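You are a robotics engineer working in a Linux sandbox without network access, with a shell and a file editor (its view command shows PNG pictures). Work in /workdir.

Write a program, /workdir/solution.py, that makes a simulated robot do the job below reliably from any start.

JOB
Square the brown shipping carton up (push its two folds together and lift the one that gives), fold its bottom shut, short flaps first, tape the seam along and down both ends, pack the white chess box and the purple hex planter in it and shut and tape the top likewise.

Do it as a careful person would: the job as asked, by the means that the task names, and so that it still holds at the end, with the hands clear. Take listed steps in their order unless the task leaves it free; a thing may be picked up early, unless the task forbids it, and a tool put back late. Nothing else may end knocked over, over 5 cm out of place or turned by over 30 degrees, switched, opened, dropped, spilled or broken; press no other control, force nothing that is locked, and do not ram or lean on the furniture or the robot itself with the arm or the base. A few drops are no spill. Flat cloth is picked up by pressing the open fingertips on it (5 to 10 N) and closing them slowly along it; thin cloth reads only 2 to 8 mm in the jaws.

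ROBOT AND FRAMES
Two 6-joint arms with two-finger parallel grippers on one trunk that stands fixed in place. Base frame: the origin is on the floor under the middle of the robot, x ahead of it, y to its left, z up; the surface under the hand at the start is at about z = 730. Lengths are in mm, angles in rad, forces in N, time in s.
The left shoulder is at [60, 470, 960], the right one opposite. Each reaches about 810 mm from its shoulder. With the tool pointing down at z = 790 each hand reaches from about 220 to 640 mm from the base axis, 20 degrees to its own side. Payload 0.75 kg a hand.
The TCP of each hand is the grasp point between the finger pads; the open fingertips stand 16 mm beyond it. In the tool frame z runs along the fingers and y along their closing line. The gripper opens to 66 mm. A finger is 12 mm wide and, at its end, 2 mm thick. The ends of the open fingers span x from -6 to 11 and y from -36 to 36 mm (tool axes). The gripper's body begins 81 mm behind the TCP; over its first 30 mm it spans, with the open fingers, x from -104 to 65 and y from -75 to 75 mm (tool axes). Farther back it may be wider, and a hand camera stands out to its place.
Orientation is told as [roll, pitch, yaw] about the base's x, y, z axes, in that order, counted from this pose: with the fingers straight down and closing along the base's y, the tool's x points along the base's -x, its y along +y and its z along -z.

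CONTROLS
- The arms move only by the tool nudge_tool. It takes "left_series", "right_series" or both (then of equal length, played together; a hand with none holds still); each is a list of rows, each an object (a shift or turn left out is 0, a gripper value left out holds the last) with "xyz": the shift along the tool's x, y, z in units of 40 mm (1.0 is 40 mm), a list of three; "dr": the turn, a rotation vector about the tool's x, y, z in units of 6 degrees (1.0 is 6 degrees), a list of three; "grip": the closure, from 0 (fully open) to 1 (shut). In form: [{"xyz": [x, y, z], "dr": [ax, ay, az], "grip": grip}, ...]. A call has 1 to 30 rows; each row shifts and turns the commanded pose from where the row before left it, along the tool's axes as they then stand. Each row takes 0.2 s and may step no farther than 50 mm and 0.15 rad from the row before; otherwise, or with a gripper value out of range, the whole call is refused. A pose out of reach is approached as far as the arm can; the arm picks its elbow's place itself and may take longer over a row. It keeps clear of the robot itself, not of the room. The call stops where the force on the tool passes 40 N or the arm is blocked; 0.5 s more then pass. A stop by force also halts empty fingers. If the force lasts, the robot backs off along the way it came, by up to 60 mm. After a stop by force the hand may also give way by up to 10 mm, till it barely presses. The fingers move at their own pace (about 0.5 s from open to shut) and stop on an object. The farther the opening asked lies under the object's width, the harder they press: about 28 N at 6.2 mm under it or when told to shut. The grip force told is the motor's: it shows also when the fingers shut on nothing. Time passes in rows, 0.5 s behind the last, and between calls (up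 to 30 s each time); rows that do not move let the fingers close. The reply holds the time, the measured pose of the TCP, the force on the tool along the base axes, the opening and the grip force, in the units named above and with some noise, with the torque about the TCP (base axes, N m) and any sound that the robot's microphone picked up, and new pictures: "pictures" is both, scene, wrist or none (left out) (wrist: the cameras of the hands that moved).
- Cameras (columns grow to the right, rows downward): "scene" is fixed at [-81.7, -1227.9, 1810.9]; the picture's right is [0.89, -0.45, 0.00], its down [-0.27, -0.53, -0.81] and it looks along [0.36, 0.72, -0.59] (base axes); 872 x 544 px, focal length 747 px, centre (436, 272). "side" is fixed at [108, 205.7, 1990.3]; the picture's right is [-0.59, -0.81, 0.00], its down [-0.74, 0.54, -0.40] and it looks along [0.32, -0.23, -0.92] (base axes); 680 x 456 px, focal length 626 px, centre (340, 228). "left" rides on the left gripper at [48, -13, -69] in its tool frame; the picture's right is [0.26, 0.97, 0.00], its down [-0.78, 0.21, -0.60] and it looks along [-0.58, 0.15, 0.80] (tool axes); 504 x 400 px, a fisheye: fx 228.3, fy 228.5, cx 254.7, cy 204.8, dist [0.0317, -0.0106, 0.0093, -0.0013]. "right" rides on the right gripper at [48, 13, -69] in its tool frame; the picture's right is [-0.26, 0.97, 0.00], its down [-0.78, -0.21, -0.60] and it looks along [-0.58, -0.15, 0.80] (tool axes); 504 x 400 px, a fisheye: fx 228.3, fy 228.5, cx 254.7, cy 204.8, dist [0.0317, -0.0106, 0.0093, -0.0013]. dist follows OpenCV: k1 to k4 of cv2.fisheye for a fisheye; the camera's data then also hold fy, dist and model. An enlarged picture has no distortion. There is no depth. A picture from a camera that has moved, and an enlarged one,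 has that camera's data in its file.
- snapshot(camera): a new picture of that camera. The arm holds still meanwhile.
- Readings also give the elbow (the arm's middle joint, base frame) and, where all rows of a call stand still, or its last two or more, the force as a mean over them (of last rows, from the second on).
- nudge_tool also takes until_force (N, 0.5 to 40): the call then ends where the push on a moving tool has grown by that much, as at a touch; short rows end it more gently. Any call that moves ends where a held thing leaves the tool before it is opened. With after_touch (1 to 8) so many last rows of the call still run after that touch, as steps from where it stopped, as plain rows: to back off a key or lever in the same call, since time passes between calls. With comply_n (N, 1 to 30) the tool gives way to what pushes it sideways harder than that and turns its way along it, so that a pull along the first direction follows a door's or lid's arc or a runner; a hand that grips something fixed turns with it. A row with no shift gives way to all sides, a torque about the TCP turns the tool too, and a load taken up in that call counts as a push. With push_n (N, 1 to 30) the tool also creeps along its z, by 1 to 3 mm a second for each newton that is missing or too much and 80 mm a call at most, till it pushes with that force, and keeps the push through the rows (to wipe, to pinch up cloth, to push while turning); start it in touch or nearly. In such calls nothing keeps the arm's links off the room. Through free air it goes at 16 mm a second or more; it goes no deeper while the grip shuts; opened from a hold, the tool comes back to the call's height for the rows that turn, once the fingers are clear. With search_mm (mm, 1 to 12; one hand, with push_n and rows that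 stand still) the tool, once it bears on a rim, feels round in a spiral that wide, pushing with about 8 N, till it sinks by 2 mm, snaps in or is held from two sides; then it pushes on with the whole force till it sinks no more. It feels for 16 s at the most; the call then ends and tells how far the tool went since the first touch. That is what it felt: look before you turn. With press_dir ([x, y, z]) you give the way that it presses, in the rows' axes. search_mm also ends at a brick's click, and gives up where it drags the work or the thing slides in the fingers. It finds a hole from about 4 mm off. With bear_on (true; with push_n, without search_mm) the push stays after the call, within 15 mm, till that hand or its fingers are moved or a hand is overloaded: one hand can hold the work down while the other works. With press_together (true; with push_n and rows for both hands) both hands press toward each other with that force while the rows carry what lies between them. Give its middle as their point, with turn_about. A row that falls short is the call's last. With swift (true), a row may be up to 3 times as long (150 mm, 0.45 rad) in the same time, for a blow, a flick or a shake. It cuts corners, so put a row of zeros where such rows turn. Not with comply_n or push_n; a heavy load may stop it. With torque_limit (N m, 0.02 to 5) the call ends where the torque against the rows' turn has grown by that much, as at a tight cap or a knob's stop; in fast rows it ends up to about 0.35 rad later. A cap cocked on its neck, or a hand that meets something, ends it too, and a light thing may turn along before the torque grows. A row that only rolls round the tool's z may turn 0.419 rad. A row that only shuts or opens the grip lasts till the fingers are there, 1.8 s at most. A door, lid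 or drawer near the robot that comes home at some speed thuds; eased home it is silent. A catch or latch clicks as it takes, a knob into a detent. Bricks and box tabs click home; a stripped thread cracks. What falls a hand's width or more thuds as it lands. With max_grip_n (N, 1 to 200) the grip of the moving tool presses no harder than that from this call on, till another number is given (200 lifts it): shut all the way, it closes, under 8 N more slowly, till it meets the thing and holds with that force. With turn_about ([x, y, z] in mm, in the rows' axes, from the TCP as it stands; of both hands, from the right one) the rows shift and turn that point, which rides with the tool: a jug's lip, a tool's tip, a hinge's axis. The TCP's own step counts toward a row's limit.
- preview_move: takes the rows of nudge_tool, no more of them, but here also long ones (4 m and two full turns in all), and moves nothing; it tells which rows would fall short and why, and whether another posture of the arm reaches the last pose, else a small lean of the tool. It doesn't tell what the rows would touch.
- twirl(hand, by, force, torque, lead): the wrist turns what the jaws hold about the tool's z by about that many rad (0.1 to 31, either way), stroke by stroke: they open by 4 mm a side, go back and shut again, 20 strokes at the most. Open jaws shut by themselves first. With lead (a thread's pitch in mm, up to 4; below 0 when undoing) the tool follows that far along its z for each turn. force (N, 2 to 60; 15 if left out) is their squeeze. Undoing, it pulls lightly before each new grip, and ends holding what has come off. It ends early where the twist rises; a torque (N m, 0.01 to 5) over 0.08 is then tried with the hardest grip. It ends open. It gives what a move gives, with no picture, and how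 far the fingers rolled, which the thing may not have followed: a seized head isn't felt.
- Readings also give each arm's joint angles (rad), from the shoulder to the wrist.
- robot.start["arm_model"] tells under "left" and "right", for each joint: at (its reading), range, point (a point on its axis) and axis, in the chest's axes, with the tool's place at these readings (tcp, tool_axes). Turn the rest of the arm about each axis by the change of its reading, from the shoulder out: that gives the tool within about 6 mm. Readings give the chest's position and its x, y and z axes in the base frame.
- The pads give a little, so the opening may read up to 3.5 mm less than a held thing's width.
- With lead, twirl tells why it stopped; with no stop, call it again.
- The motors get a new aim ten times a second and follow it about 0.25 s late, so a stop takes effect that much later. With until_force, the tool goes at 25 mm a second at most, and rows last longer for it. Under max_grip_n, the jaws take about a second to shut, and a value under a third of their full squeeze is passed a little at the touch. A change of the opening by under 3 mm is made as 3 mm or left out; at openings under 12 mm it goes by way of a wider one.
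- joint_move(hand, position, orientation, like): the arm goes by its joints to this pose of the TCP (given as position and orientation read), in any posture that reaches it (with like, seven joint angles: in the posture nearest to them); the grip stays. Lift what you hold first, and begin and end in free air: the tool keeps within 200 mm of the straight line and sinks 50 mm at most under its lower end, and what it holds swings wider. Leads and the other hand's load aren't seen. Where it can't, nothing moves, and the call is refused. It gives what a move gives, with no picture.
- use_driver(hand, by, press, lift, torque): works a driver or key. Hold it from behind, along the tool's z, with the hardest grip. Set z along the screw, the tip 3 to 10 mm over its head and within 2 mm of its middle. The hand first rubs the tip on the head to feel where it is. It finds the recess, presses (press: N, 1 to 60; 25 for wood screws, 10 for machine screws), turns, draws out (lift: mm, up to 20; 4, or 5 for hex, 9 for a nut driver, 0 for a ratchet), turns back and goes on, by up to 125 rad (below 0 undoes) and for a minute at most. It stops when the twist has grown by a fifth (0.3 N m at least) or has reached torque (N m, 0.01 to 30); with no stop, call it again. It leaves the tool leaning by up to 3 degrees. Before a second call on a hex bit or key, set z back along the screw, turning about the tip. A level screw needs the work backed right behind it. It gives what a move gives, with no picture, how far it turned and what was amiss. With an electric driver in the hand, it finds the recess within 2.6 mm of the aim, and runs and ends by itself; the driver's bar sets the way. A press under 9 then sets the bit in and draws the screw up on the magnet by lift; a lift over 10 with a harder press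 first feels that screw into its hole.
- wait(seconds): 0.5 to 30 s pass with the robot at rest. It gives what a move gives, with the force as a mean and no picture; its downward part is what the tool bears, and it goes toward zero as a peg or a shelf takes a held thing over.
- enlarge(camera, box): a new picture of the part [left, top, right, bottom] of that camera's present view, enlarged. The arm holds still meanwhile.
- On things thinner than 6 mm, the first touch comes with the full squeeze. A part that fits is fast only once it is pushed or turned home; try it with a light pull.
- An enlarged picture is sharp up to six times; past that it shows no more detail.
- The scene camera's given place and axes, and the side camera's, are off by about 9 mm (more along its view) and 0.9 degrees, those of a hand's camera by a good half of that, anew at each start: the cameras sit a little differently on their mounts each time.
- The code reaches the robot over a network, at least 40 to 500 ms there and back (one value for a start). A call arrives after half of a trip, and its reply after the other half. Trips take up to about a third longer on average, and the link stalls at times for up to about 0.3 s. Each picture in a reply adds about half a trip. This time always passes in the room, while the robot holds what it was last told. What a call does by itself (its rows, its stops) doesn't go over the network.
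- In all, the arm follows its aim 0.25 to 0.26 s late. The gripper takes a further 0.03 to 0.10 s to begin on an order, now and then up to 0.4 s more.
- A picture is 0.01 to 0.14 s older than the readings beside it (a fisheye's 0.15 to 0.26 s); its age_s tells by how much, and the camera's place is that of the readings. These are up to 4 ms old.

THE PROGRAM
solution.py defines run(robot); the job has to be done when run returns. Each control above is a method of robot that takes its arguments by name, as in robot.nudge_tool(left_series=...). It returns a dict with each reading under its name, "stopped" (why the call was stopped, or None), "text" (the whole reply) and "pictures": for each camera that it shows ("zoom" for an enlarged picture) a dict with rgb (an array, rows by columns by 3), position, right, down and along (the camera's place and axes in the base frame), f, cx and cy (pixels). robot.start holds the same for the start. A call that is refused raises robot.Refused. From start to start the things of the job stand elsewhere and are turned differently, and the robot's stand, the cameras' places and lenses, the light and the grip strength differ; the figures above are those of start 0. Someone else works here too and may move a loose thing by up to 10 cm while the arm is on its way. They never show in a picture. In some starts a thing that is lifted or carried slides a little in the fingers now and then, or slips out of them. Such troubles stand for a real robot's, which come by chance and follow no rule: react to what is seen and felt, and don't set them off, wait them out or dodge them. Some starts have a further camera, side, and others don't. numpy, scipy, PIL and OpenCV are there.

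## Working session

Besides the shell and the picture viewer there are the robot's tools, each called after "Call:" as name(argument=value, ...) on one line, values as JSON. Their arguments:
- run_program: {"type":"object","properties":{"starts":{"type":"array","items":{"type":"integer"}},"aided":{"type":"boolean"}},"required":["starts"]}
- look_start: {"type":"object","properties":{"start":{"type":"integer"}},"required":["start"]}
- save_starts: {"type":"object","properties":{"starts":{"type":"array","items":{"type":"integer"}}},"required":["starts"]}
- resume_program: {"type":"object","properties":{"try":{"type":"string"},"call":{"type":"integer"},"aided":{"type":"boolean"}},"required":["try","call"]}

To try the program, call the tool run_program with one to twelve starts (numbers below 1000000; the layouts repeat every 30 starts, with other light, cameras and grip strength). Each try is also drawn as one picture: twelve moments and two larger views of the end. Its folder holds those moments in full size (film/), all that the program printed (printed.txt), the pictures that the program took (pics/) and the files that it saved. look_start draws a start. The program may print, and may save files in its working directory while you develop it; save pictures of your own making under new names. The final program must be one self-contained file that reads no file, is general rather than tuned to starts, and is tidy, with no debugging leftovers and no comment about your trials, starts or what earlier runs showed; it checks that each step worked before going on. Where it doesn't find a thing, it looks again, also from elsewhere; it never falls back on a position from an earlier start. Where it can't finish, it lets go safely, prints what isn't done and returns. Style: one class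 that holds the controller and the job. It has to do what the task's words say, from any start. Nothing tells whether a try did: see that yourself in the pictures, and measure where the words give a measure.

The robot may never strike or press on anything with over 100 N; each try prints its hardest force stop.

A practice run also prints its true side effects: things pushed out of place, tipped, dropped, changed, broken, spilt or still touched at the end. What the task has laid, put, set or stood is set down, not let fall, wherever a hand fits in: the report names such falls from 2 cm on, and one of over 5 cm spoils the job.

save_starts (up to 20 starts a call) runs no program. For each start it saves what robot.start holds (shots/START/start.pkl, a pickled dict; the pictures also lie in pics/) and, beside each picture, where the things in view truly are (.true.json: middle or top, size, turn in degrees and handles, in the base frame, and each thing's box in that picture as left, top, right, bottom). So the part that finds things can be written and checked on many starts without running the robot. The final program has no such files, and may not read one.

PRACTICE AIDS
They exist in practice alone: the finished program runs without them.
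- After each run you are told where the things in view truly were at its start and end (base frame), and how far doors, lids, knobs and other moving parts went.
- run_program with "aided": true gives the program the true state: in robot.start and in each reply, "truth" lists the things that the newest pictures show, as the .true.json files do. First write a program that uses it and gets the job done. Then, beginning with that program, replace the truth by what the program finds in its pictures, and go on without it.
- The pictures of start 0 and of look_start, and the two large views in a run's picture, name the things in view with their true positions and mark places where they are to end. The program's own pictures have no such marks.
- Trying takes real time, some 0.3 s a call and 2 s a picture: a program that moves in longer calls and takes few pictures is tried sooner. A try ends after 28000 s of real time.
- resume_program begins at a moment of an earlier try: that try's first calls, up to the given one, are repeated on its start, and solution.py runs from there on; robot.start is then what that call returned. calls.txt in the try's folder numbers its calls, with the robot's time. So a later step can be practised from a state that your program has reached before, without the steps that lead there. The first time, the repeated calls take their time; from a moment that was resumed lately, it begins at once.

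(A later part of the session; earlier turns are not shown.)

```bash
cd /workdir; cat src/20_see.py src/30_survey.py; cat tests/t.py; cat dev/hook.py; cat dev/vis.py
```

```text
    # ------------------------------------------------------------------ the cameras

    FIELD = 1.1  # radius of a fisheye's picture, in focal lengths
    CELL = 4.0
    MOUNT = {"left": (vec(47.8, -12.8, -69.4), spin((-0.545, -0.4195, 1.262))),
             "right": (vec(47.8, 12.8, -69.4), spin((-0.449, -0.5824, 1.759)))}
    FINGER = solid([(-1.35, -0.2, 15), (8.8, -0.2, 15), (-1.35, 1.4, 15), (8.4, 1.4, 15), (-15.1, 3.4, -25),
                    (19, 3.4, -25), (16.8, 17.8, -25), (-11, 17.8, -25)], 4.0, -20)
    KNUCKLE = solid([(-15, 3, -24), (20, 3, -24), (17, 18, -22), (-30, 5, -64), (26, 3, -60), (-12, 18, -22),
                     (21, 38, -32), (21, 47, -48), (22, 47, -75), (-22, 47, -75), (-24, 4, -75), (22, 4, -75)])
    RAIL = Part(block(48, 170, 40), vec(0, 0, -91), np.eye(3), None)
    CARD, WHITE, PURPLE = vec(1, -0.5, -0.5), vec(0.9, -0.4, 0), vec(0.2, -0.4, 0.2)
    BLUE, ORANGE, BLACK = vec(-0.4, 0, 0.4), vec(0.5, 0, -0.5), vec(-0.15, -0.15, -0.15)

    @staticmethod
    def project(view, d):
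        """Pixels of points given in the camera's axes."""
        radius = np.hypot(d[..., 0], d[..., 1]) + 1e-9
        angle = np.arctan2(radius, d[..., 2])
        return view.centre + view.focal * d[..., :2] * (np.interp(angle, *view.lens) / radius)[..., None]

    @staticmethod
    def pick(image, pixels):
        """Values of an image between its pixels."""
        flat = pixels.reshape(-1, 2).astype(np.float32)
        padded = np.resize(flat, (len(flat) // 256 + 1, 256, 2))
        values = cv2.remap(image, padded, None, cv2.INTER_LINEAR, borderMode=cv2.BORDER_CONSTANT)
        return values.reshape(-1, *image.shape[2:])[:len(flat)].reshape(*pixels.shape[:-1], *image.shape[2:])

    def camera(self, hand, q, errors=None):
        """Where a hand's camera truly is, and its axes, at these readings of the joints."""
        errors = self.errors[hand] if errors is None else errors
        p, R = self.forward(hand, q + errors[:6])
        eye, axes = self.mount(hand, errors[6:])
        return p + R @ eye, R @ axes

    def mount(self, hand, errors):
        eye, axes = self.MOUNT[hand]
        return eye + errors[:3], spin(errors[3:]) @ axes

    def fingers(self, width, body):
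        return [Part(body, Y * side * width / 2, np.diag([1.0, side, 1.0]), self.BLACK) for side in (1, -1)]

    def develop(self, hand, picture):
        """A hand's picture as log colours, with its lens and the readings that belong to it."""
        angles = np.linspace(0, np.pi, 1200)
        bent = angles * (1 + sum(k * np.minimum(angles, 1.3) ** (2 * i + 2) for i, k in enumerate(picture["dist"])))
        view = SimpleNamespace(hand=hand, q=self.angles(hand), width=self.width(hand), lens=(angles, bent),
                               focal=vec(picture["f"], picture["fy"]), centre=vec(picture["cx"], picture["cy"]) - 0.5)
        view.colour = np.log(cv2.GaussianBlur(np.asarray(picture["rgb"], np.float32), (0, 0), 0.6) + 20)
        self.mask(view)
        return view

    def mask(self, view, hand_hides=True):
        """Marks where the picture shows the room, and not the lens's rim or the hand itself."""
        rows, columns = view.colour.shape[:2]
        d = (np.stack(np.meshgrid(np.arange(1.5, columns, 4), np.arange(1.5, rows, 4)), -1) - view.centre) / view.focal
        radius = np.linalg.norm(d, axis=-1, keepdims=True) + 1e-9
        angle = np.interp(radius, *view.lens[::-1])
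        eye, axes = self.mount(view.hand, self.errors[view.hand][6:])
        rays = np.concatenate([d / radius * np.sin(angle), np.cos(angle)], -1) @ axes.T
        clear = radius[..., 0] < self.FIELD
        if hand_hides:
            for part in [self.RAIL, *self.fingers(view.width, self.FINGER), *self.fingers(view.width, self.KNUCKLE)]:
                clear &= np.isinf(self.depths(eye, rays, part))
        view.clear = cv2.erode(cv2.resize(np.float32(clear), (columns, rows)), np.ones((3, 3), np.uint8))

    def look(self, hand):
        """A picture from a hand, taken once the arm has come to rest."""
        self.call("wait", seconds=0.5)
        return self.develop(hand, self.call("snapshot", camera=hand)["pictures"][hand])

    @staticmethod
    def depths(eye, directions, part):
        """How many lengths of each direction away from the eye the part is met."""
        normals = part.body.faces[:, :3] @ part.R.T
        heights = normals @ (eye - part.p) + part.body.faces[:, 3]
        slopes = directions @ normals.T + 1e-12
        enter = np.where(slopes < 0, -heights / slopes, 0).max(-1)
        leave = np.where(slopes > 0, -heights / slopes, np.inf).min(-1)
        return np.where(enter < leave, enter, np.inf)

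    def outline(self, view, camera, parts):
        """The visible points on the parts' contours, with their pixels and the way outward there."""
        eye, axes = camera
        found = []
        for index, (body, p, R, _) in enumerate(parts):
            local_eye = (eye - p) @ R
            facing = body.sides[..., :3] @ local_eye + body.sides[..., 3] > 0
            rim = facing[:, 0] != facing[:, 1]
            points, tangents = body.points[rim], body.tangents[rim]
            outward = np.cross(tangents, points - local_eye)
            outward *= (np.sign((outward * body.sides[rim, :, :3].sum(1)).sum(1))
                        / (np.linalg.norm(outward, axis=1) + 1e-9))[:, None]
            found.append((np.full(len(points), index), points, p + points @ R.T - eye, tangents @ R.T, outward @ R.T))
        owner, local, sight, tangent, outward = map(np.concatenate, zip(*found))
        pixel = self.project(view, sight @ axes)
        along = self.project(view, (sight + tangent) @ axes) - pixel
        across = along[:, ::-1] * vec(1, -1) / (np.linalg.norm(along, axis=1)[:, None] + 1e-9)
        across *= np.sign(((self.project(view, (sight + outward) @ axes) - pixel) * across).sum(1))[:, None]
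        distance = np.linalg.norm(sight, axis=1)
        near, far = (vec([self.depths(eye, sight + outward * gap, part) for part in parts]) for gap in (0.2, 2.5))
        keep = (near.min(0) > 1 - 1.5 / distance) & (far.min(0) > 1 + 4 / distance)
        keep &= self.pick(view.clear, pixel) > 0.99
        tints = vec([part.tint for part in parts])
        inner = np.isfinite(far.min(0)) & (tints[far.argmin(0)] == tints[owner]).all(1)
        return SimpleNamespace(owner=owner[keep], local=local[keep], pixel=pixel[keep], across=across[keep],
                               tint=tints[owner[keep]], inner=inner[keep])

    def match(self, view, camera, parts, reach):
        """Adds to the outline how far outward, within reach, the picture shows an edge, and how clearly."""
        rim = self.outline(view, camera, parts)
        blur = 2 + reach // 8
        steps = np.arange(-reach - blur, reach + blur + 1.0)
        pixels = rim.pixel[:, None] + rim.across[:, None] * steps[:, None]
        weights = np.where(rim.inner[:, None], 1 / 3, rim.tint)
        profile, clear = (self.pick(view.colour, pixels) * weights[:, None]).sum(2), self.pick(view.clear, pixels)
        span = 2 * reach + 1
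        contrast = sum(profile[:, blur - k:blur - k + span] - profile[:, blur + k:blur + k + span]
                       for k in range(1, blur + 1)) / blur
        contrast = np.where(rim.inner[:, None], np.abs(contrast), contrast)
        contrast *= np.minimum(clear[:, :span], clear[:, -span:]) > 0.99
        peak = np.zeros_like(contrast)
        peak[:, 1:-1] = contrast[:, 1:-1] * (contrast[:, 1:-1] >= np.maximum(contrast[:, :-2], contrast[:, 2:]))
        best = np.argmax(np.sqrt(np.maximum(peak, 0)) / (1 + (steps[blur:-blur] / reach) ** 2), 1).clip(1, span - 2)
        before, at, after = (contrast[np.arange(len(best)), best + k] for k in (-1, 0, 1))
        rim.offset = best - reach + np.clip((after - before) / (2 * (2 * at - before - after) + 1e-9), -0.5, 0.5)
        strength = peak[np.arange(len(best)), best]
        rim.trust = np.where(rim.inner, 0.4 * np.clip(strength / 0.1 - 0.4, 0, 1), np.clip(strength / 0.15 - 0.4, 0, 1))
        return rim

    def fit(self, views, stage, guess, spread, reaches=(24, 16, 10, 6, 4, 3)):
        """The parameters at which stage, which gives a camera and parts for each view, best meets the edges."""
        x = vec(guess)
        for reach in reaches:
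            rims = [self.match(view, *shown, reach) for view, shown in zip(views, stage(x))]

            def misses(values):
                out = []
                for view, rim, ((eye, axes), parts) in zip(views, rims, stage(values)):
                    p, R = (vec([part[k] for part in parts])[rim.owner] for k in (1, 2))
                    pixel = self.project(view, (p + np.einsum("nij,nj->ni", R, rim.local) - eye) @ axes)
                    out.append(((pixel - rim.pixel) * rim.across).sum(1) - rim.offset)
                return np.concatenate(out)

            miss, trust = misses(x), np.concatenate([rim.trust for rim in rims])
            slopes = np.column_stack([(misses(x + 0.01 * step) - miss) / 0.01 for step in np.diag(spread)])
            change, away = np.zeros(len(x)), (x - guess) / spread
            for scale in np.geomspace(reach, 0.6 + reach / 8, 6):
                weight = trust / (1 + ((miss + slopes @ change) / scale) ** 2) ** 2 / (1.2 + reach / 8) ** 2
                information = slopes.T @ (slopes * weight[:, None]) + np.eye(len(x))
                change = -np.linalg.solve(information, slopes.T @ (weight * miss) + away)
            x = x + change * spread
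        met = (np.abs(miss + slopes @ change) < 2) & (trust > 0.2)
        outer = ~np.concatenate([rim.inner for rim in rims])
        seen_in = np.repeat(np.arange(len(views)), [len(rim.inner) for rim in rims])
        hits, tries = (np.bincount(seen_in[chosen], minlength=len(views)) for chosen in (met & outer, outer))
        return SimpleNamespace(x=x, doubt=np.sqrt(np.diag(np.linalg.inv(information))) * spread, count=met.sum(),
                               share=hits.sum() / max(tries.sum(), 1), shares=(hits + 8) / (tries + 8))

    def colours(self, views, points):
        """The log colours that the views show at these points, the nearer and steeper ones counting more."""
        total, weights = 0, 1e-9
        for view in views:
            eye, axes = self.camera(view.hand, view.q)
            pixels, sight = self.project(view, (points - eye) @ axes), eye - points
            weight = self.pick(view.clear, pixels) * (300 * sight[..., 2] / (sight ** 2).sum(-1)) ** 4
            total, weights = total + self.pick(view.colour, pixels) * weight[..., None], weights + weight
        return total / weights[..., None], weights > 0.01

    def chart(self, views, height):
        """A map of the table at a height: its points, their log colours less the table's, and which are seen."""
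        x, y = np.meshgrid(np.arange(160, 800, self.CELL), np.arange(-800, 480, self.CELL), indexing="ij")
        points = np.stack([x, y, np.full_like(x, TABLE + height)], -1)
        colours, seen = self.colours(views, points)
        green = seen & (colours @ vec(-1, 1, 0) > 0.05) & (np.abs(x - 400) < 170)
        return points, (colours - np.median(colours[green if green.any() else seen], 0)) * seen[..., None], seen

    def find_patch(self, points, likeness, length, width):
        """Where a rectangle fills a map of likeness (-1 to 1) best, how it is turned, and how well it fills it."""
        reach = np.hypot(length, width) / 2 + 25
        x, y = np.meshgrid(*[np.arange(-(reach // self.CELL), reach // self.CELL + 1) * self.CELL] * 2, indexing="ij")
        found = []
        for yaw in range(0, 180, 5):
            beyond = np.maximum(np.abs(x * cos(yaw) + y * sin(yaw)) - length / 2,
                                np.abs(y * cos(yaw) - x * sin(yaw)) - width / 2)
            inside, ring = beyond < 0, (beyond > 4) & (beyond < 24)
            scores = cv2.filter2D(np.float32(likeness), -1, np.float32(0.6 * inside / inside.sum() - 0.4 * ring / ring.sum()),
                                  borderType=cv2.BORDER_CONSTANT)
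            found.append((scores.max(), yaw, points.reshape(-1, 3)[scores.argmax()]))
        score, yaw, p = max(found, key=lambda f: f[0])
        return p, yaw, score

    # ------------------------------------------------------------------ the shapes of things

    LENGTH, WIDTH, FLAP, PLY = 210.0, 140.0, 72.0, 3.8
    WALLS = {WIDTH: block(WIDTH + 2, 93.2, PLY), LENGTH: block(LENGTH + 2, 101, PLY)}
    FLAPS = {WIDTH: block(WIDTH - 4.5, FLAP, PLY), LENGTH: block(LENGTH - 4.5, FLAP, PLY)}

    def hinges(self, carton):
        """For each wall its middle, the way outward, its length and half its height."""
        u, v, w = carton.R.T
        d, n = u * cos(carton.angle) + w * sin(carton.angle), w * cos(carton.angle) - u * sin(carton.angle)
        return [(carton.p + shift + out * self.PLY / 2, out, length, half) for shift, out, length, half in (
            (-u * self.LENGTH / 2, n, self.WIDTH, 46.6), (u * self.LENGTH / 2, -n, self.WIDTH, 46.6),
            (-d * self.WIDTH / 2, -w, self.LENGTH, 50.5), (d * self.WIDTH / 2, w, self.LENGTH, 50.5))]

    def panels(self, carton):
        v, parts = carton.R[:, 1], []
        for (middle, out, length, half), folded in zip(self.hinges(carton), np.transpose(carton.flaps)):
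            along = np.cross(v, out)
            parts.append(Part(self.WALLS[length], middle, np.column_stack([along, v, out]), self.CARD))
            for end, angle in zip((-v, v), folded):
                reach, face = end * cos(angle) - out * sin(angle), out * cos(angle) + end * sin(angle)
                parts.append(Part(self.FLAPS[length], middle + end * half + reach * self.FLAP / 2,
                                  np.column_stack([along, reach, face]), self.CARD))
        return parts

    # ------------------------------------------------------------------ the survey

    # Joint angles from which the hands look at the table; they differ enough to tell each joint's error.
    SURVEY = {"left": ((0.96, 0.35, 1.45, -0.64, 1.35, -1.7), (0.86, 0.92, 0.8, -0.08, 0.64, -2.09),
                       (1.3, 0.97, 0.86, -1.24, 0.52, -2.5), (1.27, 0.4, 1.76, -1.21, 0.99, -0.37),
                       (1.27, 0.48, 1.44, 0.44, 0.75, 0.81), (0.75, 0.97, 0.7, 0.83, 1.63, 0.13),
                       (0.61, 0.78, 1.24, 1.18, 1.41, -0.17)),
              "right": ((0.72, 0.89, 0.81, -0.12, 1.36, 2.46), (1.21, 0.01, 2.11, -0.23, 1.37, 0.42),
                        (0.98, 0.11, 2.55, -2.64, 0.78, -1.41), (1.06, 0.84, 1.16, -1.08, 1.62, -1.55),
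                        (0.08, 0, 2.31, -0.38, 0.43, -1.54), (-0.02, 0, 2.03, -0.74, 0.66, -2.12),
                        (-0.13, 0.54, 1.63, 0.82, 1.87, -0.18))}
    ERROR_SPREAD = vec(0.02, 0.02, 0.02, 0.05, 0.05, 0.035, 7, 7, 7, 0.01, 0.01, 0.01)
    FLAT_MIDDLE = TABLE + 6.3

    def park(self, hand):
        self.travel(hand, Way(self.SHOULDER[hand] + vec(270, 0, 90), DOWN, 0))

    def survey(self):
        views = []
        self.park("right")
        for hand in HANDS:
            for q in self.SURVEY[hand]:
                self.travel(hand, Way(*self.forward(hand, vec(q) + self.errors[hand][:6]), 0))
                views.append(self.look(hand))
            self.park(hand)
        return views

    def flat(self, x, y, yaw):
        return Carton(vec(x, y, self.FLAT_MIDDLE), turn(Z, yaw), 2.0, np.zeros((2, 4)))

    def find_flat(self, views):
        """Roughly where the flat carton lies, and its heading but for half a turn."""
        points, colours, seen = self.chart(views, 10)
        likeness = np.clip(colours @ self.CARD / 0.2 - 1.5, -1, 1) * seen
        p, yaw, score = self.find_patch(points, likeness, self.LENGTH + self.WIDTH, 245)
        if score < 0.45:
            raise Unfinished("the flat carton isn't to be seen")
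        return vec(p[0], p[1], yaw)

    def face_slots(self, views, place):
        """Turns a flat's place by half a turn where its dark slots lie on the other side of its middle."""
        flat = self.flat(*place)
        slots = vec([[(side * 35 + x, y, 5) for x in range(-6, 7) for y in (-105, -90, -75, -60, 60, 75, 90, 105)]
                     for side in (-1, 1)])
        depth = np.zeros(2)
        for view in views:
            colours, seen = self.colours([view], flat.p + slots @ flat.R.T)
            light, seen = colours.mean(-1).reshape(2, 13, 8), seen.reshape(2, 13, 8).all(1)
            depth += ((light.max(1) - light.min(1)) * seen).sum(1)
        return place + vec(0, 0, 180 * (depth[1] > depth[0]))

    def calibrate(self, views):
        """Finds the errors of the joints' readings and of the cameras' mounts, and where the flat lies."""
        own = []
        for hand in HANDS:
            taken = [view for view in views if view.hand == hand]
            mean = SimpleNamespace(**vars(taken[0]))
            mean.colour = np.log(np.mean([np.exp(view.colour) for view in taken], 0))
            self.mask(mean, hand_hides=False)
            own.append(mean)
            self.errors[hand][6:] = self.fit(
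                [mean], lambda x: [(self.mount(hand, x), self.fingers(mean.width, self.FINGER))], np.zeros(6),
                self.ERROR_SPREAD[6:], (32, 24, 16, 10, 6, 4)).x
            for view in taken:
                self.mask(view)

        def stage(x):
            errors, panels = {"left": x[:12], "right": x[12:24]}, self.panels(self.flat(*x[24:]))
            return ([(self.camera(view.hand, view.q, errors[view.hand]), panels) for view in views]
                    + [(self.mount(view.hand, errors[view.hand][6:]), self.fingers(view.width, self.FINGER))
                       for view in own])

        place = self.find_flat(views)
        for reaches, slack in (((48, 40, 32, 24, 16, 10, 6), vec([1] * 6 + [0.1] * 6)), ((8, 6, 4, 3, 3), 1)):
            spread = np.concatenate([self.ERROR_SPREAD * slack, self.ERROR_SPREAD * slack, (40, 40, 15)])
            found = self.fit(views + own, stage, np.concatenate([*self.errors.values(), place]), spread, reaches)
            self.errors = {"left": found.x[:12], "right": found.x[12:24]}
            place = self.face_slots(views, found.x[24:])
        for hand in HANDS:
            self.goal[hand] = Way(*self.pose(hand))
        return self.flat(*place), found
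def test(c):
    c.things={'leaflet':[Part(block(300,620,280),vec(640+150,-230,TABLE+140),np.eye(3),None)],'low':[Part(block(900,1800,60),vec(450,0,TABLE+30),np.eye(3),None)]}
    c.anchor(); V=c.survey(); t=time.time(); K,f=c.calibrate(V); p,u,v,w=c.box()
    log('flat',K.p-p,round(wrap(heading(K.R[:,0])-heading(u)),2),f.shares,round(time.time()-t,1))
    for h in HANDS: log(h,I(c.errors[h][:6]*1000),c.errors[h][6:9],I(c.errors[h][9:]*1000))
    c.mark('surveyed')

# ---- development only
import sys, os, json, pickle, time, copy, glob, traceback
sys.path.insert(0,'/workdir/dev')
import lib as L
from lib import I, log, A
np.set_printoptions(precision=2, suppress=True, linewidth=200)
def pack(o):
    if isinstance(o,tuple) and hasattr(o,'_fields'): return ('#'+type(o).__name__,[pack(x) for x in o])
    if isinstance(o,dict): return {k:pack(v) for k,v in o.items()}
    if isinstance(o,list): return [pack(x) for x in o]
    return copy.deepcopy(o)
def unpack(o):
    if isinstance(o,tuple) and len(o)==2 and isinstance(o[0],str) and o[0][0]=='#': return globals()[o[0][1:]](*map(unpack,o[1]))
    if isinstance(o,dict): return {k:unpack(v) for k,v in o.items()}
    if isinstance(o,list): return [unpack(x) for x in o]
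    return o
class Dev(CartonPacker):
    SKIP=('robot','reading','truth','fresh','n','states','t0','tag')
    def __init__(s,robot):
        s.truth={}; s.fresh={}; s.n=0; s.states=[]; s.t0=time.time(); s.take(robot.start); s.tag=''
        CartonPacker.__init__(s,robot)
    def restore(s,run,tag=None):
        M=[m for f in glob.glob(f'/workdir/runs/{run}*/marks.pkl') for m in pickle.load(open(f,'rb')) if tag in (None,m[0])]
        t,clock,q,d=min(M,key=lambda m:abs(m[1]-s.reading['clock'])+20*norm(m[2]-np.r_[s.angles('left'),s.angles('right')]))
        s.__dict__.update(unpack(d)); log('restored',t,round(clock-s.reading['clock'],1))
    def mark(s,tag):
        s.states.append((tag,s.reading['clock'],np.r_[s.angles('left'),s.angles('right')],pack({k:v for k,v in s.__dict__.items() if k not in s.SKIP})))
        pickle.dump(s.states,open('marks.pkl','wb')); log(f"[{s.n} t={s.reading['clock']:.1f}] ==== {tag} (real {time.time()-s.t0:.0f})")
    def take(s,r):
        if r.get('truth'):
            s.fresh={L.short(t['name']):t for t in r['truth']}; s.truth.update(s.fresh)
    def call(s,name,**k):
        s.n+=1; r=CartonPacker.call(s,name,**k); s.take(r)
        for l in r.get('text','').split('\n'):
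            if (l.startswith('heard') and 'rip' not in l) or 'out of reach' in l or 'fell short' in l: log('   ',l[:150],f"t={s.reading['clock']:.1f}")
        if r.get('stopped'): log(f"    STOP t={s.reading['clock']:.1f}",r['stopped'][:110])
        if r.get('pictures'):
            with open('shots.txt','a') as f: print(json.dumps({'n':s.n,'clock':s.reading['clock'],'cams':list(r['pictures']),'pose':{h:[s.reading[h+k] for k in ('_position','_orientation','_width')] for h in HANDS},'q':{h:s.angles(h) for h in HANDS},'errors':s.errors,'truth':r.get('truth')},default=lambda a:np.asarray(a).tolist()),file=f)
        return r
    def box(s): return L.true_box(s.fresh)[:4]
    def theta(s): return L.true_box(s.fresh)[4]
    folds=L.Ctl.angles
    def st(s,tag='',hands=HANDS):
        out=f"[{s.n} t={s.reading['clock']:.1f}] {tag}"
        for h in hands: out+=f" |{h[0]} p{I(s.pose(h)[0])} lag{I(s.lag(h))} w{s.width(h):.0f}"
        log(out)
    def bs(s,tag,hands=HANDS):
        c,u,v,w=s.box(); s.st(f"{tag} {s.folds()} c{I(c)} u{I(u*100)} v{I(v*100)}",hands)
def run(robot):
    s=Dev(robot)
    try: test(s)
    except Exception: log(''.join(l for l in traceback.format_exc().splitlines(1) if '~~' not in l and '^^' not in l)[-600:])
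    log(f"[{s.n} t={s.reading['clock']:.1f}] end (real {time.time()-s.t0:.0f})")
exec(open('/workdir/dev/off.py').read())
import sys; sys.path.insert(0,'/workdir/dev')
from data import load,sheet
import lib as L
np.set_printoptions(precision=2, suppress=True, linewidth=200)
def readcam(p): return vec(p['position']),Rotation.from_matrix(np.column_stack([p[k] for k in ('right','down','along')])).as_matrix()
def truecarton(t):
    p,u,v,w,th=L.true_box(t)
    return Carton(p,np.column_stack([u,v,w]),th,vec([[t.get(k+' '+e,{'now':0})['now'] for k in ('left','right','front','back')] for e in ('bottom','top')]))
def overlay(rgb,view,cam,parts,k=2,reach=3):
    im=cv2.resize(np.uint8(rgb),None,fx=k,fy=k,interpolation=cv2.INTER_CUBIC); r=c.match(view,cam,parts,reach)
    for p,o,t,i in zip(r.pixel,r.offset,r.trust,r.inner):
        col=((0,255,255) if i else (0,0,255)) if t>.2 and abs(o)<1.5 else ((255,255,0) if i else (255,0,0))
        cv2.circle(im,tuple(int(a) for a in ((p+.5)*k-.5)*8),10,col,-1,cv2.LINE_AA,3)
    return im
TRUTH=pickle.load(open('/workdir/dev/truths.pkl','rb'))
def views_of(run,errors=None):
    """developed views of a run (with .rgb, .truth, .pic, .n)"""
    out=[]
    for d in load(run):
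        h=d['hand']; sh=d['shot']; q=vec(sh['q'][h]) if 'q' in sh else c.joints(h,*d['pose'])
        c.reading[h+'_joint angles']=np.insert(q,2,0); c.reading[h+'_width']=d['width']
        if errors or 'errors' in sh: c.errors={k:vec(v) for k,v in (errors or sh['errors']).items()}
        v=c.develop(h,d['pic']); v.rgb=d['pic']['rgb']; v.truth=d['truth']; v.pic=d['pic']; v.n=d['n']; v.shot=sh; out.append(v)
    return out
```

```bash
cd /workdir; cat dev/steps.py dev/gun.py tests/common.py tests/v.py
```

```text
from lib import *
def square(c,top=140):
    for tr,hr,lagmax in ((.45,2,20),(.4,3,24),(.45,1,26),(.5,1,22)):
        C,u,v,a0=geo(c); B=C+u*140; Aa=C-u*210
        RL=frame(u*np.sin(.7)-Z*np.cos(.7),-u*np.cos(.7)-Z*np.sin(.7)); RR=frame(-u*np.sin(tr)-Z*np.cos(tr),-v)
        c.go(left=tip(Aa-u*14+Z*40,RL,1),right=tip(B+u*18+Z*40,RR,1))
        c.go(left=tip(Aa-u*14+Z*15,RL,1),right=tip(B+u*18+Z*15,RR,1),mm=15)
        t=touch(c,('left','right'))
        z0=c.pose('right')[0][2]; P=lambda:c.pose('right')[0]; lag=lambda:(P()-c.cmd['right'][0])@u
        c.go(right=(c.cmd['right'][0]+Z*(8+hr),None))
        o=f"tr{tr}:"
        for k in range(14):
            if lag()>lagmax-3: break
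            d=min(9,lagmax-lag())
            c.go(right=(c.cmd['right'][0]-u*d+Z*np.clip((z0+hr-P()[2])*.7,-3,3),None),mm=10); o+=f" {P()[2]-z0:.0f}/{lag():.0f}"
        p0=P().copy(); o+=' | lift'
        for k in range(8):
            c.go(right=(c.cmd['right'][0]-u*np.clip(lagmax-lag(),0,4)+Z*10,None),mm=5); o+=f" ({(p0-P())@u:.0f},{P()[2]-z0:.0f})/{lag():.0f} w{c.theta():.0f}"
            if lag()<8 or c.theta()>15: break
        log(o)
        if c.theta()>5: break
        c.go(left=(c.cmd['left'][0]+Z*20,None),right=[(P()+u*5+Z*5,None),(p0+u*25+Z*30,None)],mm=10)
    arc=lambda a,r=0:(p0+u*((140-r)*np.cos(a*D)-140)+Z*((140-r)*np.sin(a*D)-5),RR)
    for a,r in ((40,6),(60,8),(75,11),(86,15)):
        c.go(right=[arc(a-8,r),arc(a,r)],mm=8); c.bs(f'arc {a}')
    c.go(left=[(c.cmd['left'][0]+Z*12,None),(c.cmd['left'][0]-u*60+Z*50,None),(c.cmd['left'][0]-u*180+Z*120,None)],mm=20); c.bs('left off')
    for a in np.arange(100,top+1,10):
        c.go(right=arc(a,12),mm=8); c.bs(f'arc {a}')
    c.zoom('side',C+Z*30,200)
    c.go(right=[arc(a,4) for a in np.arange(top-10,94,-10)],mm=10); c.bs('back')
    c.go(right=(c.cmd['right'][0]+u*40+Z*70,None),mm=10); c.bs('off1')
    c.call('wait',seconds=3); c.bs('wait')
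def hands_at(mid,u,rho,half,grip=0):
    """both hands on the end walls; u points from the left hand to the right"""
    f=np.cross(Z,u); x=-f*np.cos(rho*D)+Z*np.sin(rho*D); out={}
    for h,s in (('left',1),('right',-1)):
        z=s*u; y=np.cross(z,x); tau=25*D*np.sin(rho*D)
        R=frame(z*np.cos(tau)-x*np.sin(tau),y)
        lead=max((R@A(a,0,16))@z for a in (-6,11))
        out[h]=(mid-z*(half+lead),R,grip)
    return out
def turn(c,cen,u,off,rho0,rho1,ext,end,squeeze=15):
    """cen: middle of the walls; off: grip point from it; ext: corner points from it; end: where the middle goes"""
    mid=cen+off; H=hands_at(mid,u,rho0,109+30)
    c.go(**{h:(c.cmd[h][0]*A(1,1,0)+Z*1000,None) for h in H})
    c.go(**{h:(p+Z*140-R[:,2]*30,R,g) for h,(p,R,g) in H.items()},joint=True)
    c.go(**H); H=hands_at(mid,u,rho0,109+10); c.go(**H,mm=10); settle(c,{h:t[0] for h,t in H.items()},tol=2); c.bs('at')
    bias={h:c.cmd[h][0]-H[h][0] for h in H}
    def go(mid,rho,half): return {h:(p+bias[h],R,g) for h,(p,R,g) in hands_at(mid,u,rho,half).items()}
    c.go(**go(mid,rho0,109-squeeze),mm=6); c.bs('squeezed')
    k=int(abs(rho1-rho0)/7.5); way=[]; ax=np.cross(-np.cross(Z,u),Z)
    for i in range(k+1):
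        rho=rho0+(rho1-rho0)*i/k; M=rot(ax,(rho-rho0)*D); p=cen+(end-cen)*i/k
        p[2]=730+28-min((M@e)[2] for e in ext); way.append(go(p+M@off,rho,109-squeeze))
    c.go(**way[0],mm=8); c.bs('up')
    for j in range(1,k+1,4):
        c.go(**{h:[w[h] for w in way[j:j+4]] for h in H},mm=12,rad=.07); c.bs('rolled')
    p[2]-=32
    c.go(**go(p+M@off,rho1,109-squeeze),mm=6); c.bs('down')
    c.go(**go(p+M@off,rho1,109+25),mm=6); c.bs('open')
    c.go(**{h:(t[0]+Z*130,t[1]) for h,t in go(p+M@off,rho1,109+70).items()}); c.bs('clear')
def flip1(c):
    cc,u,v,w=c.box(); u=unit(u*A(1,1,0)); v=np.cross(Z,u)
    turn(c,cc,u,Z*20,0,90,[a*120.5*v+b*74*Z for a in (-1,1) for b in (-1,1)],A(400,-70,0))
def stand(c,end,yaw,sg=1):
    """pinch the upper wall through the near opening and stand the tube on its far flaps"""
    cc,u,v,w=c.box(); u=unit(u*A(1,1,0)); v=np.cross(Z,u); th=c.theta()*D
    edge=cc+72*Z+70*np.cos(th)*u-120.5*v
    def hook(s,h,t):
        z=v*np.cos(t)-Z*np.sin(t); up=v*np.sin(t)+Z*np.cos(t)
        return (edge+v*s+Z*h-z*16+up*33,frame(z,sg*up),0)
    c.go(right=(c.cmd['right'][0]*A(1,1,0)+Z*1000,None),left=(A(350,250,1050),R0))
    c.go(right=hook(-18,70,.8),joint=True)
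    c.go(right=hook(-18,-22,.7),mm=20); settle(c,{'right':hook(-18,-22,.7)[0]},tol=2); c.bs('before')
    bias=c.cmd['right'][0]-hook(-18,-22,.7)[0]
    c.go(right=[(p+bias,R) for p,R,g in (hook(10,-25,.6),hook(45,-26,.42),hook(80,-25,.25))],mm=15); c.bs('in')
    c.go(right=(None,None,1),pictures='wrist'); c.bs('pinched')
    g=edge-cc+v*72; R=frame(v,sg*Z)
    ext=[a*120.5*v+b*74*Z for a in (-1,1) for b in (-1,1)]; way=[]; k=20
    for i in range(2,k+1):
        f=i/k; M=Rz(yaw*D*max(0,f*2-1))@rot(-u,90*D*min(1,f*2)); q=cc+(end-cc)*f
        q[2]=730+30-min((M@e)[2] for e in ext); way.append((q+M@g,M@R))
    for j in range(0,len(way),7): c.go(right=way[j:j+7],mm=25,rad=.14); c.bs('rolled')
    c.go(right=(way[-1][0]-Z*33,None),mm=8); c.bs('down')
    c.go(right=(None,None,.6)); c.go(right=(c.cmd['right'][0]+Z*105,None)); c.bs('clear')
def work(c):
    """middle of the rim, e along the seam toward the near left, n across toward the far left"""
    cc,u,v,w=c.box(); e=unit(u*A(1,1,0)); e*=np.sign(e@A(-.77,.64,0)); n=np.cross(e,Z)
    return A(cc[0],cc[1],cc[2]+50.5),e,n
def low(p,R,g=1,w=0):
    """TCP pose that puts the lowest edge of the fingertips at p"""
    x=min((-6,11),key=lambda a:(R@A(a,0,0))[2]) if abs(R[2,0])>.05 else 2.5
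    return (p-R@A(x,0,16),R,g)
def best(h,p,z,y):
    return max((frame(z,s*y) for s in (1,-1)),key=lambda R:margin(ik(h,p,R)))
def fold(c,h,hinge,d,deep=-22,last=.87):
    """way: (inward, above hinge, tilt, grip) of the inner fingertip; d: inward"""
    def P(s,hh,t,g,sg):
        z=-d*np.sin(t*D)-Z*np.cos(t*D); y=d*np.cos(t*D)-Z*np.sin(t*D)
        return {h:tip(hinge+d*s+Z*hh-y*33*(1-g),frame(z,sg*y),g)}
    way=[(-48,66,45,0),(-28,53,45,0),(-8,47,45,0),(16,38,45,0),(36,22,38,0),(45,5,22,0),(40,-10,8,0),(32,deep,0,0),(20,deep,0,.45),(8,deep,0,.75),(5,deep,0,last)]
    sg=max((1,-1),key=lambda sg:min(margin(ik(h,*P(*w,sg)[h][:2])) for w in way))
    p,R,g=P(*way[0],sg)[h]; c.bias={}
    c.go(**{h:(c.cmd[h][0]*A(1,1,0)+Z*max(c.cmd[h][0][2],p[2]+30),None)})
    c.go(**{h:(p+Z*40,R,g)},joint=True)
    follow(c,[P(*w,sg) for w in way],'fold',again=0)
    c.go(**{h:(None,None,.5)}); c.go(**{h:(c.cmd[h][0]+Z*115,None)}); c.bs('free')
def short_flaps(c):
    for sg,deep,last in ((1,-22,.87),(-1,-22,1)):
        o,e,n=work(c); fold(c,'right',o+sg*e*105-Z*4,-sg*e,deep,last)
def fold_long(c,h,hinge,d):
    def P(s,hh,t,g,sg,ga):
        k=Rz(ga*D)@d; z=-k*np.sin(t*D)-Z*np.cos(t*D); y=k*np.cos(t*D)-Z*np.sin(t*D)
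        return {h:tip(hinge+d*s+Z*hh-y*33*(1-g),frame(z,sg*y),g)}
    way=[(-48,66,46,0),(-28,53,46,0),(-8,47,46,0),(14,38,45,0),(30,24,35,0),(43,11,25,0),(48,2,18,0)]
    sg,ga=max(((sg,ga) for sg in (1,-1) for ga in (0,-15,15,-30,30,-40,40)),key=lambda a:min(.15,min(margin(ik(h,*P(*w,*a)[h][:2])) for w in way))-abs(a[1])*1e-4)
    log('oblique',ga); p,R,g=P(*way[0],sg,ga)[h]; c.bias={}
    c.go(**{h:(c.cmd[h][0]*A(1,1,0)+Z*max(c.cmd[h][0][2],p[2]+10),None)})
    c.go(**{h:(p+Z*22,R,g)},joint=True)
    follow(c,[P(*way[0],sg,ga)],'fold',again=1)
    follow(c,[P(*w,sg,ga) for w in way[1:]],'fold',again=0)
    follow(c,[P(*w,sg,ga) for w in ((44,30,18,0),(30,75,18,0))],'off',again=0)
def long_flaps(c):
    for sg in (-1,1):
        o,e,n=work(c); fold_long(c,'right',o+sg*n*70,-sg*n)
    c.go(right=(c.cmd['right'][0]+Z*30,None)); c.go(right=(A(400,-330,1050),R0),joint=True)
def hold(c):
    o,e,n=work(c); z=-e*np.sin(.65)-Z*np.cos(.65); R=best('left',o,z,n); c.bias={}; o=o+e*15
    P=lambda h,g=0:{'left':low(o+Z*h,R,g)}
    c.go(**P(90),joint=True)
    follow(c,[P(62)],'hold',again=2,tol=2); follow(c,[P(*w) for w in ((44,0),(34,.21),(22,.42),(12,.48),(3,.5),(0,.5))],'hold',again=0,lim=(18,15,34))
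from lib import *
from scipy.optimize import least_squares
GRIP=A(-78,-28,24); ROLLER=A(106,-58,27)
def gunR(n,t,phi):
    gx=np.cos(phi*D)*n+np.sin(phi*D)*t; gy=np.sin(phi*D)*n-np.cos(phi*D)*t
    return np.column_stack([gx,gy,np.cross(gx,gy)])
def gunpose(c,p,n,t,phi):
    r,M=c.hold; R=gunR(n,t,phi)@M.T; return (p-R@r,R)
def roller(c):
    p,R=c.pose('right'); return p+R@c.hold[0]
def gun_true(c):
    g=c.truth['blue tape gun']; G0=c.pose('right')[1]@c.hold[1]; d=A(g['handles'][0])-A(g['centre'])
    def f(w):
        G=Rot.from_rotvec(w).as_matrix()@G0
        return np.r_[G@A(-93.3,-18.4,0)-d,(np.arccos(G[2,2])/D-g['tilt'])*1.5,w*3]
    G=Rot.from_rotvec(least_squares(f,np.zeros(3)).x).as_matrix()@G0
    return A(g['centre'])+G@(A(35,9.6,-29)+ROLLER),G
def regrip(c):
    r,G=gun_true(c); p,R=c.pose('right'); c.hold=(R.T@(r-p),R.T@G)
def grep(c,tag):
    r,G=gun_true(c); p,R=c.pose('right'); e=rv((R@c.hold[1]).T@G)/D
    c.st(f"{tag} rol{I(r)} dr{I(r-roller(c))} rot{I(e)}{'' if 'blue tape gun' in c.fresh else '?'} lean{np.arcsin(G[2,2])/D:.0f} w{c.last['right_width']:.1f}",['right'])
def pick_gun(c,pre=22):
    c.go(right=(c.cmd['right'][0]*A(1,1,0)+Z*1020,None)); c.go(right=(A(450,-540,1000),R0),joint=True,pictures='wrist')
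    g=c.truth['blue tape gun']; G=Rz(g['yaw']*D); hub=A(g['centre'])+G@A(29.7,9.6,0); hub[2]=730
    p=hub+G@GRIP
    def fits(R):
        Q=A([ik('right',p-R[:,2]*k,R) for k in (0,30,60)]); return min(map(margin,Q))>.08 and np.ptp(Q[:,5])<1
    R=next(R for R in (Rz(a*D)@G@Ry(-pre*D)@R0@Rz(np.pi) for a in (0,-2,2,-4,4,-6,6,-9,9)) if fits(R))
    c.hold=(R.T@G@(ROLLER-GRIP),R.T@G); up=p-R[:,2]*60; q=ik('right',up,R); log('pick q',q,ik('right',p,R))
    c.go(right=(*fk('right',A(q[0],q[1]-.22,q[2]-.05,0,.75,np.sign(q[5])*2.9))[:2],.15),joint=True); c.go(right=(up,R),joint=True)
    settle(c,{'right':up},axes=(1,1,0))
    c.go(right=(c.cmd['right'][0]+R[:,2]*61,None),mm=15)
    c.go(right=(None,None,1),pictures='wrist'); grep(c,'grip')
    sg=np.sign(q[5])
    c.go(right=fk('right',A(q[0],q[1]-.15,q[2]-.05,q[3]*.5,q[4]+.1,sg*min(abs(q[5]),2.85)))[:2],joint=True,mm=12,pictures='wrist'); grep(c,'lifted')
    c.go(right=fk('right',A(-.1,-.05,1.6,0,1.0,sg*2.8))[:2],joint=True,pictures='both'); grep(c,'high'); regrip(c); log('hold',c.hold[0],rv(c.hold[1]))
    return p,R
from clear import *
def to_start(c,o,e):
    """bring the gun from above its home to beside the far end wall"""
    n=np.cross(e,Z); p,R=gunpose(c,o-e*(109+11.5+35)+Z*50,e,Z,-70); q=ik('right',p,R)
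    way={'right':[fk('right',A(-.05,-.15,1.6,q[3]*.5,1.2,q[5]))[:2],(p,R)]}; P=c.path(way,joint=True)['right']
    log('transit',path_clear('right',P,c.hold,{'carton':(o-Z*60,A(109,74,64),np.column_stack([e,-n,Z]))},spheres('left',*c.cmd['left'])),q)
    c.go(**way,joint=True,pictures='both')
def roll(c,pts,tag='roll',mm=8):
    """pts: (roller centre, into-surface normal, travel, phi, press)"""
    c.gb=getattr(c,'gb',np.zeros(3))
    for i,(p,n,t,phi,press) in enumerate(pts):
        T=gunpose(c,p+n*press+c.gb,n,t,phi)
        r=c.go(right=T,mm=mm,rad=.08); ro,G=gun_true(c); e=p-ro; gap=e@n
        c.gb=c.gb+.8*(e-n*gap)+n*(.8*gap if press==0 else max(0,gap-1.5)*.7)
        b=np.cross(n,t); ph=np.degrees(np.arctan2(G[:,0]@t,G[:,0]@n)); cc=c.box()[0]
        c.st(f"{tag}{i} gap{gap:.1f} along{-e@t:.0f} side{-e@b:.0f} phi{ph:.0f} ax({G[:,2]@n/D:.0f},{G[:,2]@t/D:.0f}){'' if 'blue tape gun' in c.fresh else '?'} w{c.last['right_width']:.1f} {c.angles()[:20]} c{I(cc[:2])}",['right'])
        x=[l for l in r['text'].split('\n') if 'sound' in l.lower() or 'hear' in l.lower()]
        if x: log(x)
        if r['stopped']: return False
    return True
def glide(c,pts,tag='g',mm=5,fix=(.5,.6,0),**kw):
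    """one call through pts: (roller centre, into-surface normal, travel, phi, press); fix: gains (along, side, normal)"""
    r=c.go(right=[gunpose(c,p+n*press+c.gb,n,t,phi) for p,n,t,phi,press in pts],mm=mm,rad=.06,**kw)
    p,n,t,phi,press=pts[-1]; ro,G=gun_true(c); e=p-ro; b=np.cross(n,t)
    c.gb=c.gb+sum(k*a*(e@a) for k,a in zip(fix,(t,b,n)))
    ph=np.degrees(np.arctan2(G[:,0]@t,G[:,0]@n)); cc=c.box()[0]
    x=[l for l in r['text'].split('\n') if 'heard' in l.lower()]
    c.st(f"{tag} gap{e@n:.1f} along{-e@t:.0f} side{-e@b:.0f} phi{ph:.0f} ax({G[:,2]@n/D:.0f},{G[:,2]@t/D:.0f}){'' if 'blue tape gun' in c.fresh else '?'} w{c.last['right_width']:.1f} {c.angles()[:18]} c{I(cc[:2])}",['right'])
    return not r['stopped']
def put_gun(c,centre,yaw,pre=22):
    G=Rz(yaw*D); hub=A(centre)+G@A(29.7,9.6,0); hub[2]=730; p=hub+G@GRIP; R=G@Ry(-pre*D)@R0@Rz(np.pi); up=p-R[:,2]*60; q=ik('right',up,R); sg=np.sign(q[5])
    W=[fk('right',A(-.05,-.15,1.6,.35,1.2,c.q('right')[5]))[:2],fk('right',A(-.1,-.05,1.6,0,1.0,sg*2.8))[:2]]
    c.go(right=W,joint=True,pictures='wrist'); grep(c,'high')
    c.go(right=fk('right',A(q[0],q[1]-.15,q[2]-.05,q[3]*.5,q[4]+.1,sg*min(abs(q[5]),2.85)))[:2],joint=True,mm=15); grep(c,'low')
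    c.go(right=(p+Z*45,R),joint=True,mm=8); grep(c,'down')
    c.go(right=(p-Z*2,R),mm=8); grep(c,'down')
    c.go(right=(None,None,.2)); c.go(right=(up,R),mm=15); c.go(right=fk('right',A(q[0],q[1]-.22,q[2]-.05,0,.75,sg*2.9))[:2],joint=True,pictures='wrist'); log(c.truth['blue tape gun']['centre'],c.truth['blue tape gun']['yaw'])
def work(c):
    cc,u,v,w=c.box(); e=unit(u*LEVEL); e*=np.sign(e@A(-.77,.64,0)); return cc+Z*50.5,e,np.cross(e,Z)
def tip(p,R,g=None,F=None): return Way(p-R[:,2]*16,R,g,F)
def rise(c,z,hands=HANDS): c.move(**{h:c.shifted(h,Z*max(0,z-c.goal[h].p[2])) for h in hands})
def clamp(mid,e,half,F=0,tau=65):
    out={}
    for h,s in (('left',-1),('right',1)):
        z=s*e; R=frame(z*cos(tau)-Z*sin(tau),np.cross(z,-Z)); out[h]=Way(mid-z*half-R@A(-6,0,16),R,1,z*F)
    return out
def lay(c,F=7):
    o,e,n=work(c); P=o-Z*22-n*48
    rise(c,1000); c.move(**clamp(P+Z*90,e,109+40),by_joints=True); c.move(**clamp(P,e,109+12),look=True); c.bs('at')
    c.move(**clamp(P,e,109),step=6); c.move(**clamp(P,e,109,F),step=8); c.bs('squeezed')
    for s,z in ((5,20),(10,40),(15,58),(25,45),(55,20),(85,-8),(100,-27)):
        c.move(**clamp(P+n*s+Z*z,e,109,F),step=8); c.bs(f'{s},{z}')
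    P=P+n*s+Z*z
    c.move(**clamp(P,e,109)); c.move(**clamp(P,e,109+25),step=12); c.move(**clamp(P+Z*130,e,109+60),look=True); c.bs('clear')
def stand_ways(cc,v,th,end,yaw,sg=1):
    u=np.cross(v,Z); edge=cc+72*Z+70*cos(th)*u-120.5*v
    def hook(s,h,t):
        z=v*cos(t)-Z*sin(t); up=v*sin(t)+Z*cos(t); return Way(edge+v*s+Z*h-z*16+up*33,frame(z,sg*up),0)
    enter=[hook(-18,70,46),hook(-18,-22,40),hook(10,-25,34),hook(45,-26,24),hook(80,-25,14)]
    g=edge-cc+v*72; R=frame(v,sg*Z); ext=[a*120.5*v+b*74*Z for a in (-1,1) for b in (-1,1)]; way=[]; k=20
    for i in range(2,k+1):
        f=i/k; M=turn(Z,yaw*max(0,f*2-1))@turn(-u,90*min(1,f*2)); q=cc+(end-cc)*f
        q[2]=730+30-min((M@e)[2] for e in ext); way.append(Way(q+M@g,M@R))
    return enter,way
def vee(mid,az,rho,back=0,F=0,gap=25,tau=20):
    """az: of the diagonal, right to left; rho: 90 at the start, -90 at the end"""
    d=toward(az); f=np.cross(d,Z); x=-f*cos(rho)+Z*sin(rho); out={}
    for h,s in (('left',-1),('right',1)):
        z=s*d; y=np.cross(z,x); t=tau*sin(rho); R=frame(z*cos(t)-x*sin(t),y)
        p=mid-z*(131.7-gap*cos(22.4)+back)+y*gap*sin(22.4)*SG
        out[h]=Way(p-R@A(2.5+8.5*np.clip(t/9,-1,1),0,16),R,1-gap/33,z*F)
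    return out
SG=1
def flip(c,end=A(380,0,0),F=11):
    o,e,n=work(c); cen=o-Z*62; az=heading(e)-34.2
    H=vee(cen+Z*110,az,90,65,tau=35); rise(c,1000); c.move(**H,by_joints=True)
    c.move(**vee(cen,az,90,35),look=True); c.bs('at')
    H=vee(cen,az,90)
    for h,w in H.items(): log(h,[I(np.array([e,n,Z])@(w.p+w.R@A(11,s*25,16)-cen)) for s in (1,-1)])
    c.move(**H,step=8); c.bs('touch'); c.move(**vee(cen,az,90,0,F),step=8,look=True); c.bs('squeezed')
    up=cen+Z*28; e2=A(end[0],end[1],up[2])
    W=[[(up,az,90)],[(up+(e2-up)*f,az+(90-az)*f,90) for f in (.25,.5,.75,1)]]
    T=[(A(end[0],end[1],730+28+max(108*cos(90-rho),-71*cos(90-rho),71)+122*abs(cos(rho))*(1 if rho>0 else .8)),90,rho) for rho in np.arange(82.5,-91,-7.5)]
    T=[(A(end[0],end[1],730+28+max(max(108*cos(90-rho),-71*cos(90-rho))+122*abs(cos(rho)),140 if abs(rho)<50 else 0)),90,rho) for rho in np.arange(82.5,-91,-7.5)]
    W+=[T[:6],T[6:12],T[12:18],T[18:]]
    for ws in W:
        P=[vee(*w,0,F) for w in ws]; ok=c.move(**{h:[p[h] for p in P] for h in H},step=25)
        c.bs(f'{I(ws[-1][0])}{I(ws[-1][1:])} ')
        if not ok: return
    m=A(end[0],end[1],730+8+50.5+12)
    c.move(**vee(m-Z*4,90,-90,0,F),step=6); c.bs('down')
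    c.move(**vee(m-Z*2,90,-90)); c.move(**vee(m,90,-90,40),step=10); c.bs('open')
    c.move(**vee(m+Z*150,90,-90,70,tau=35)); c.call('snapshot',camera='side'); c.bs('clear')
```

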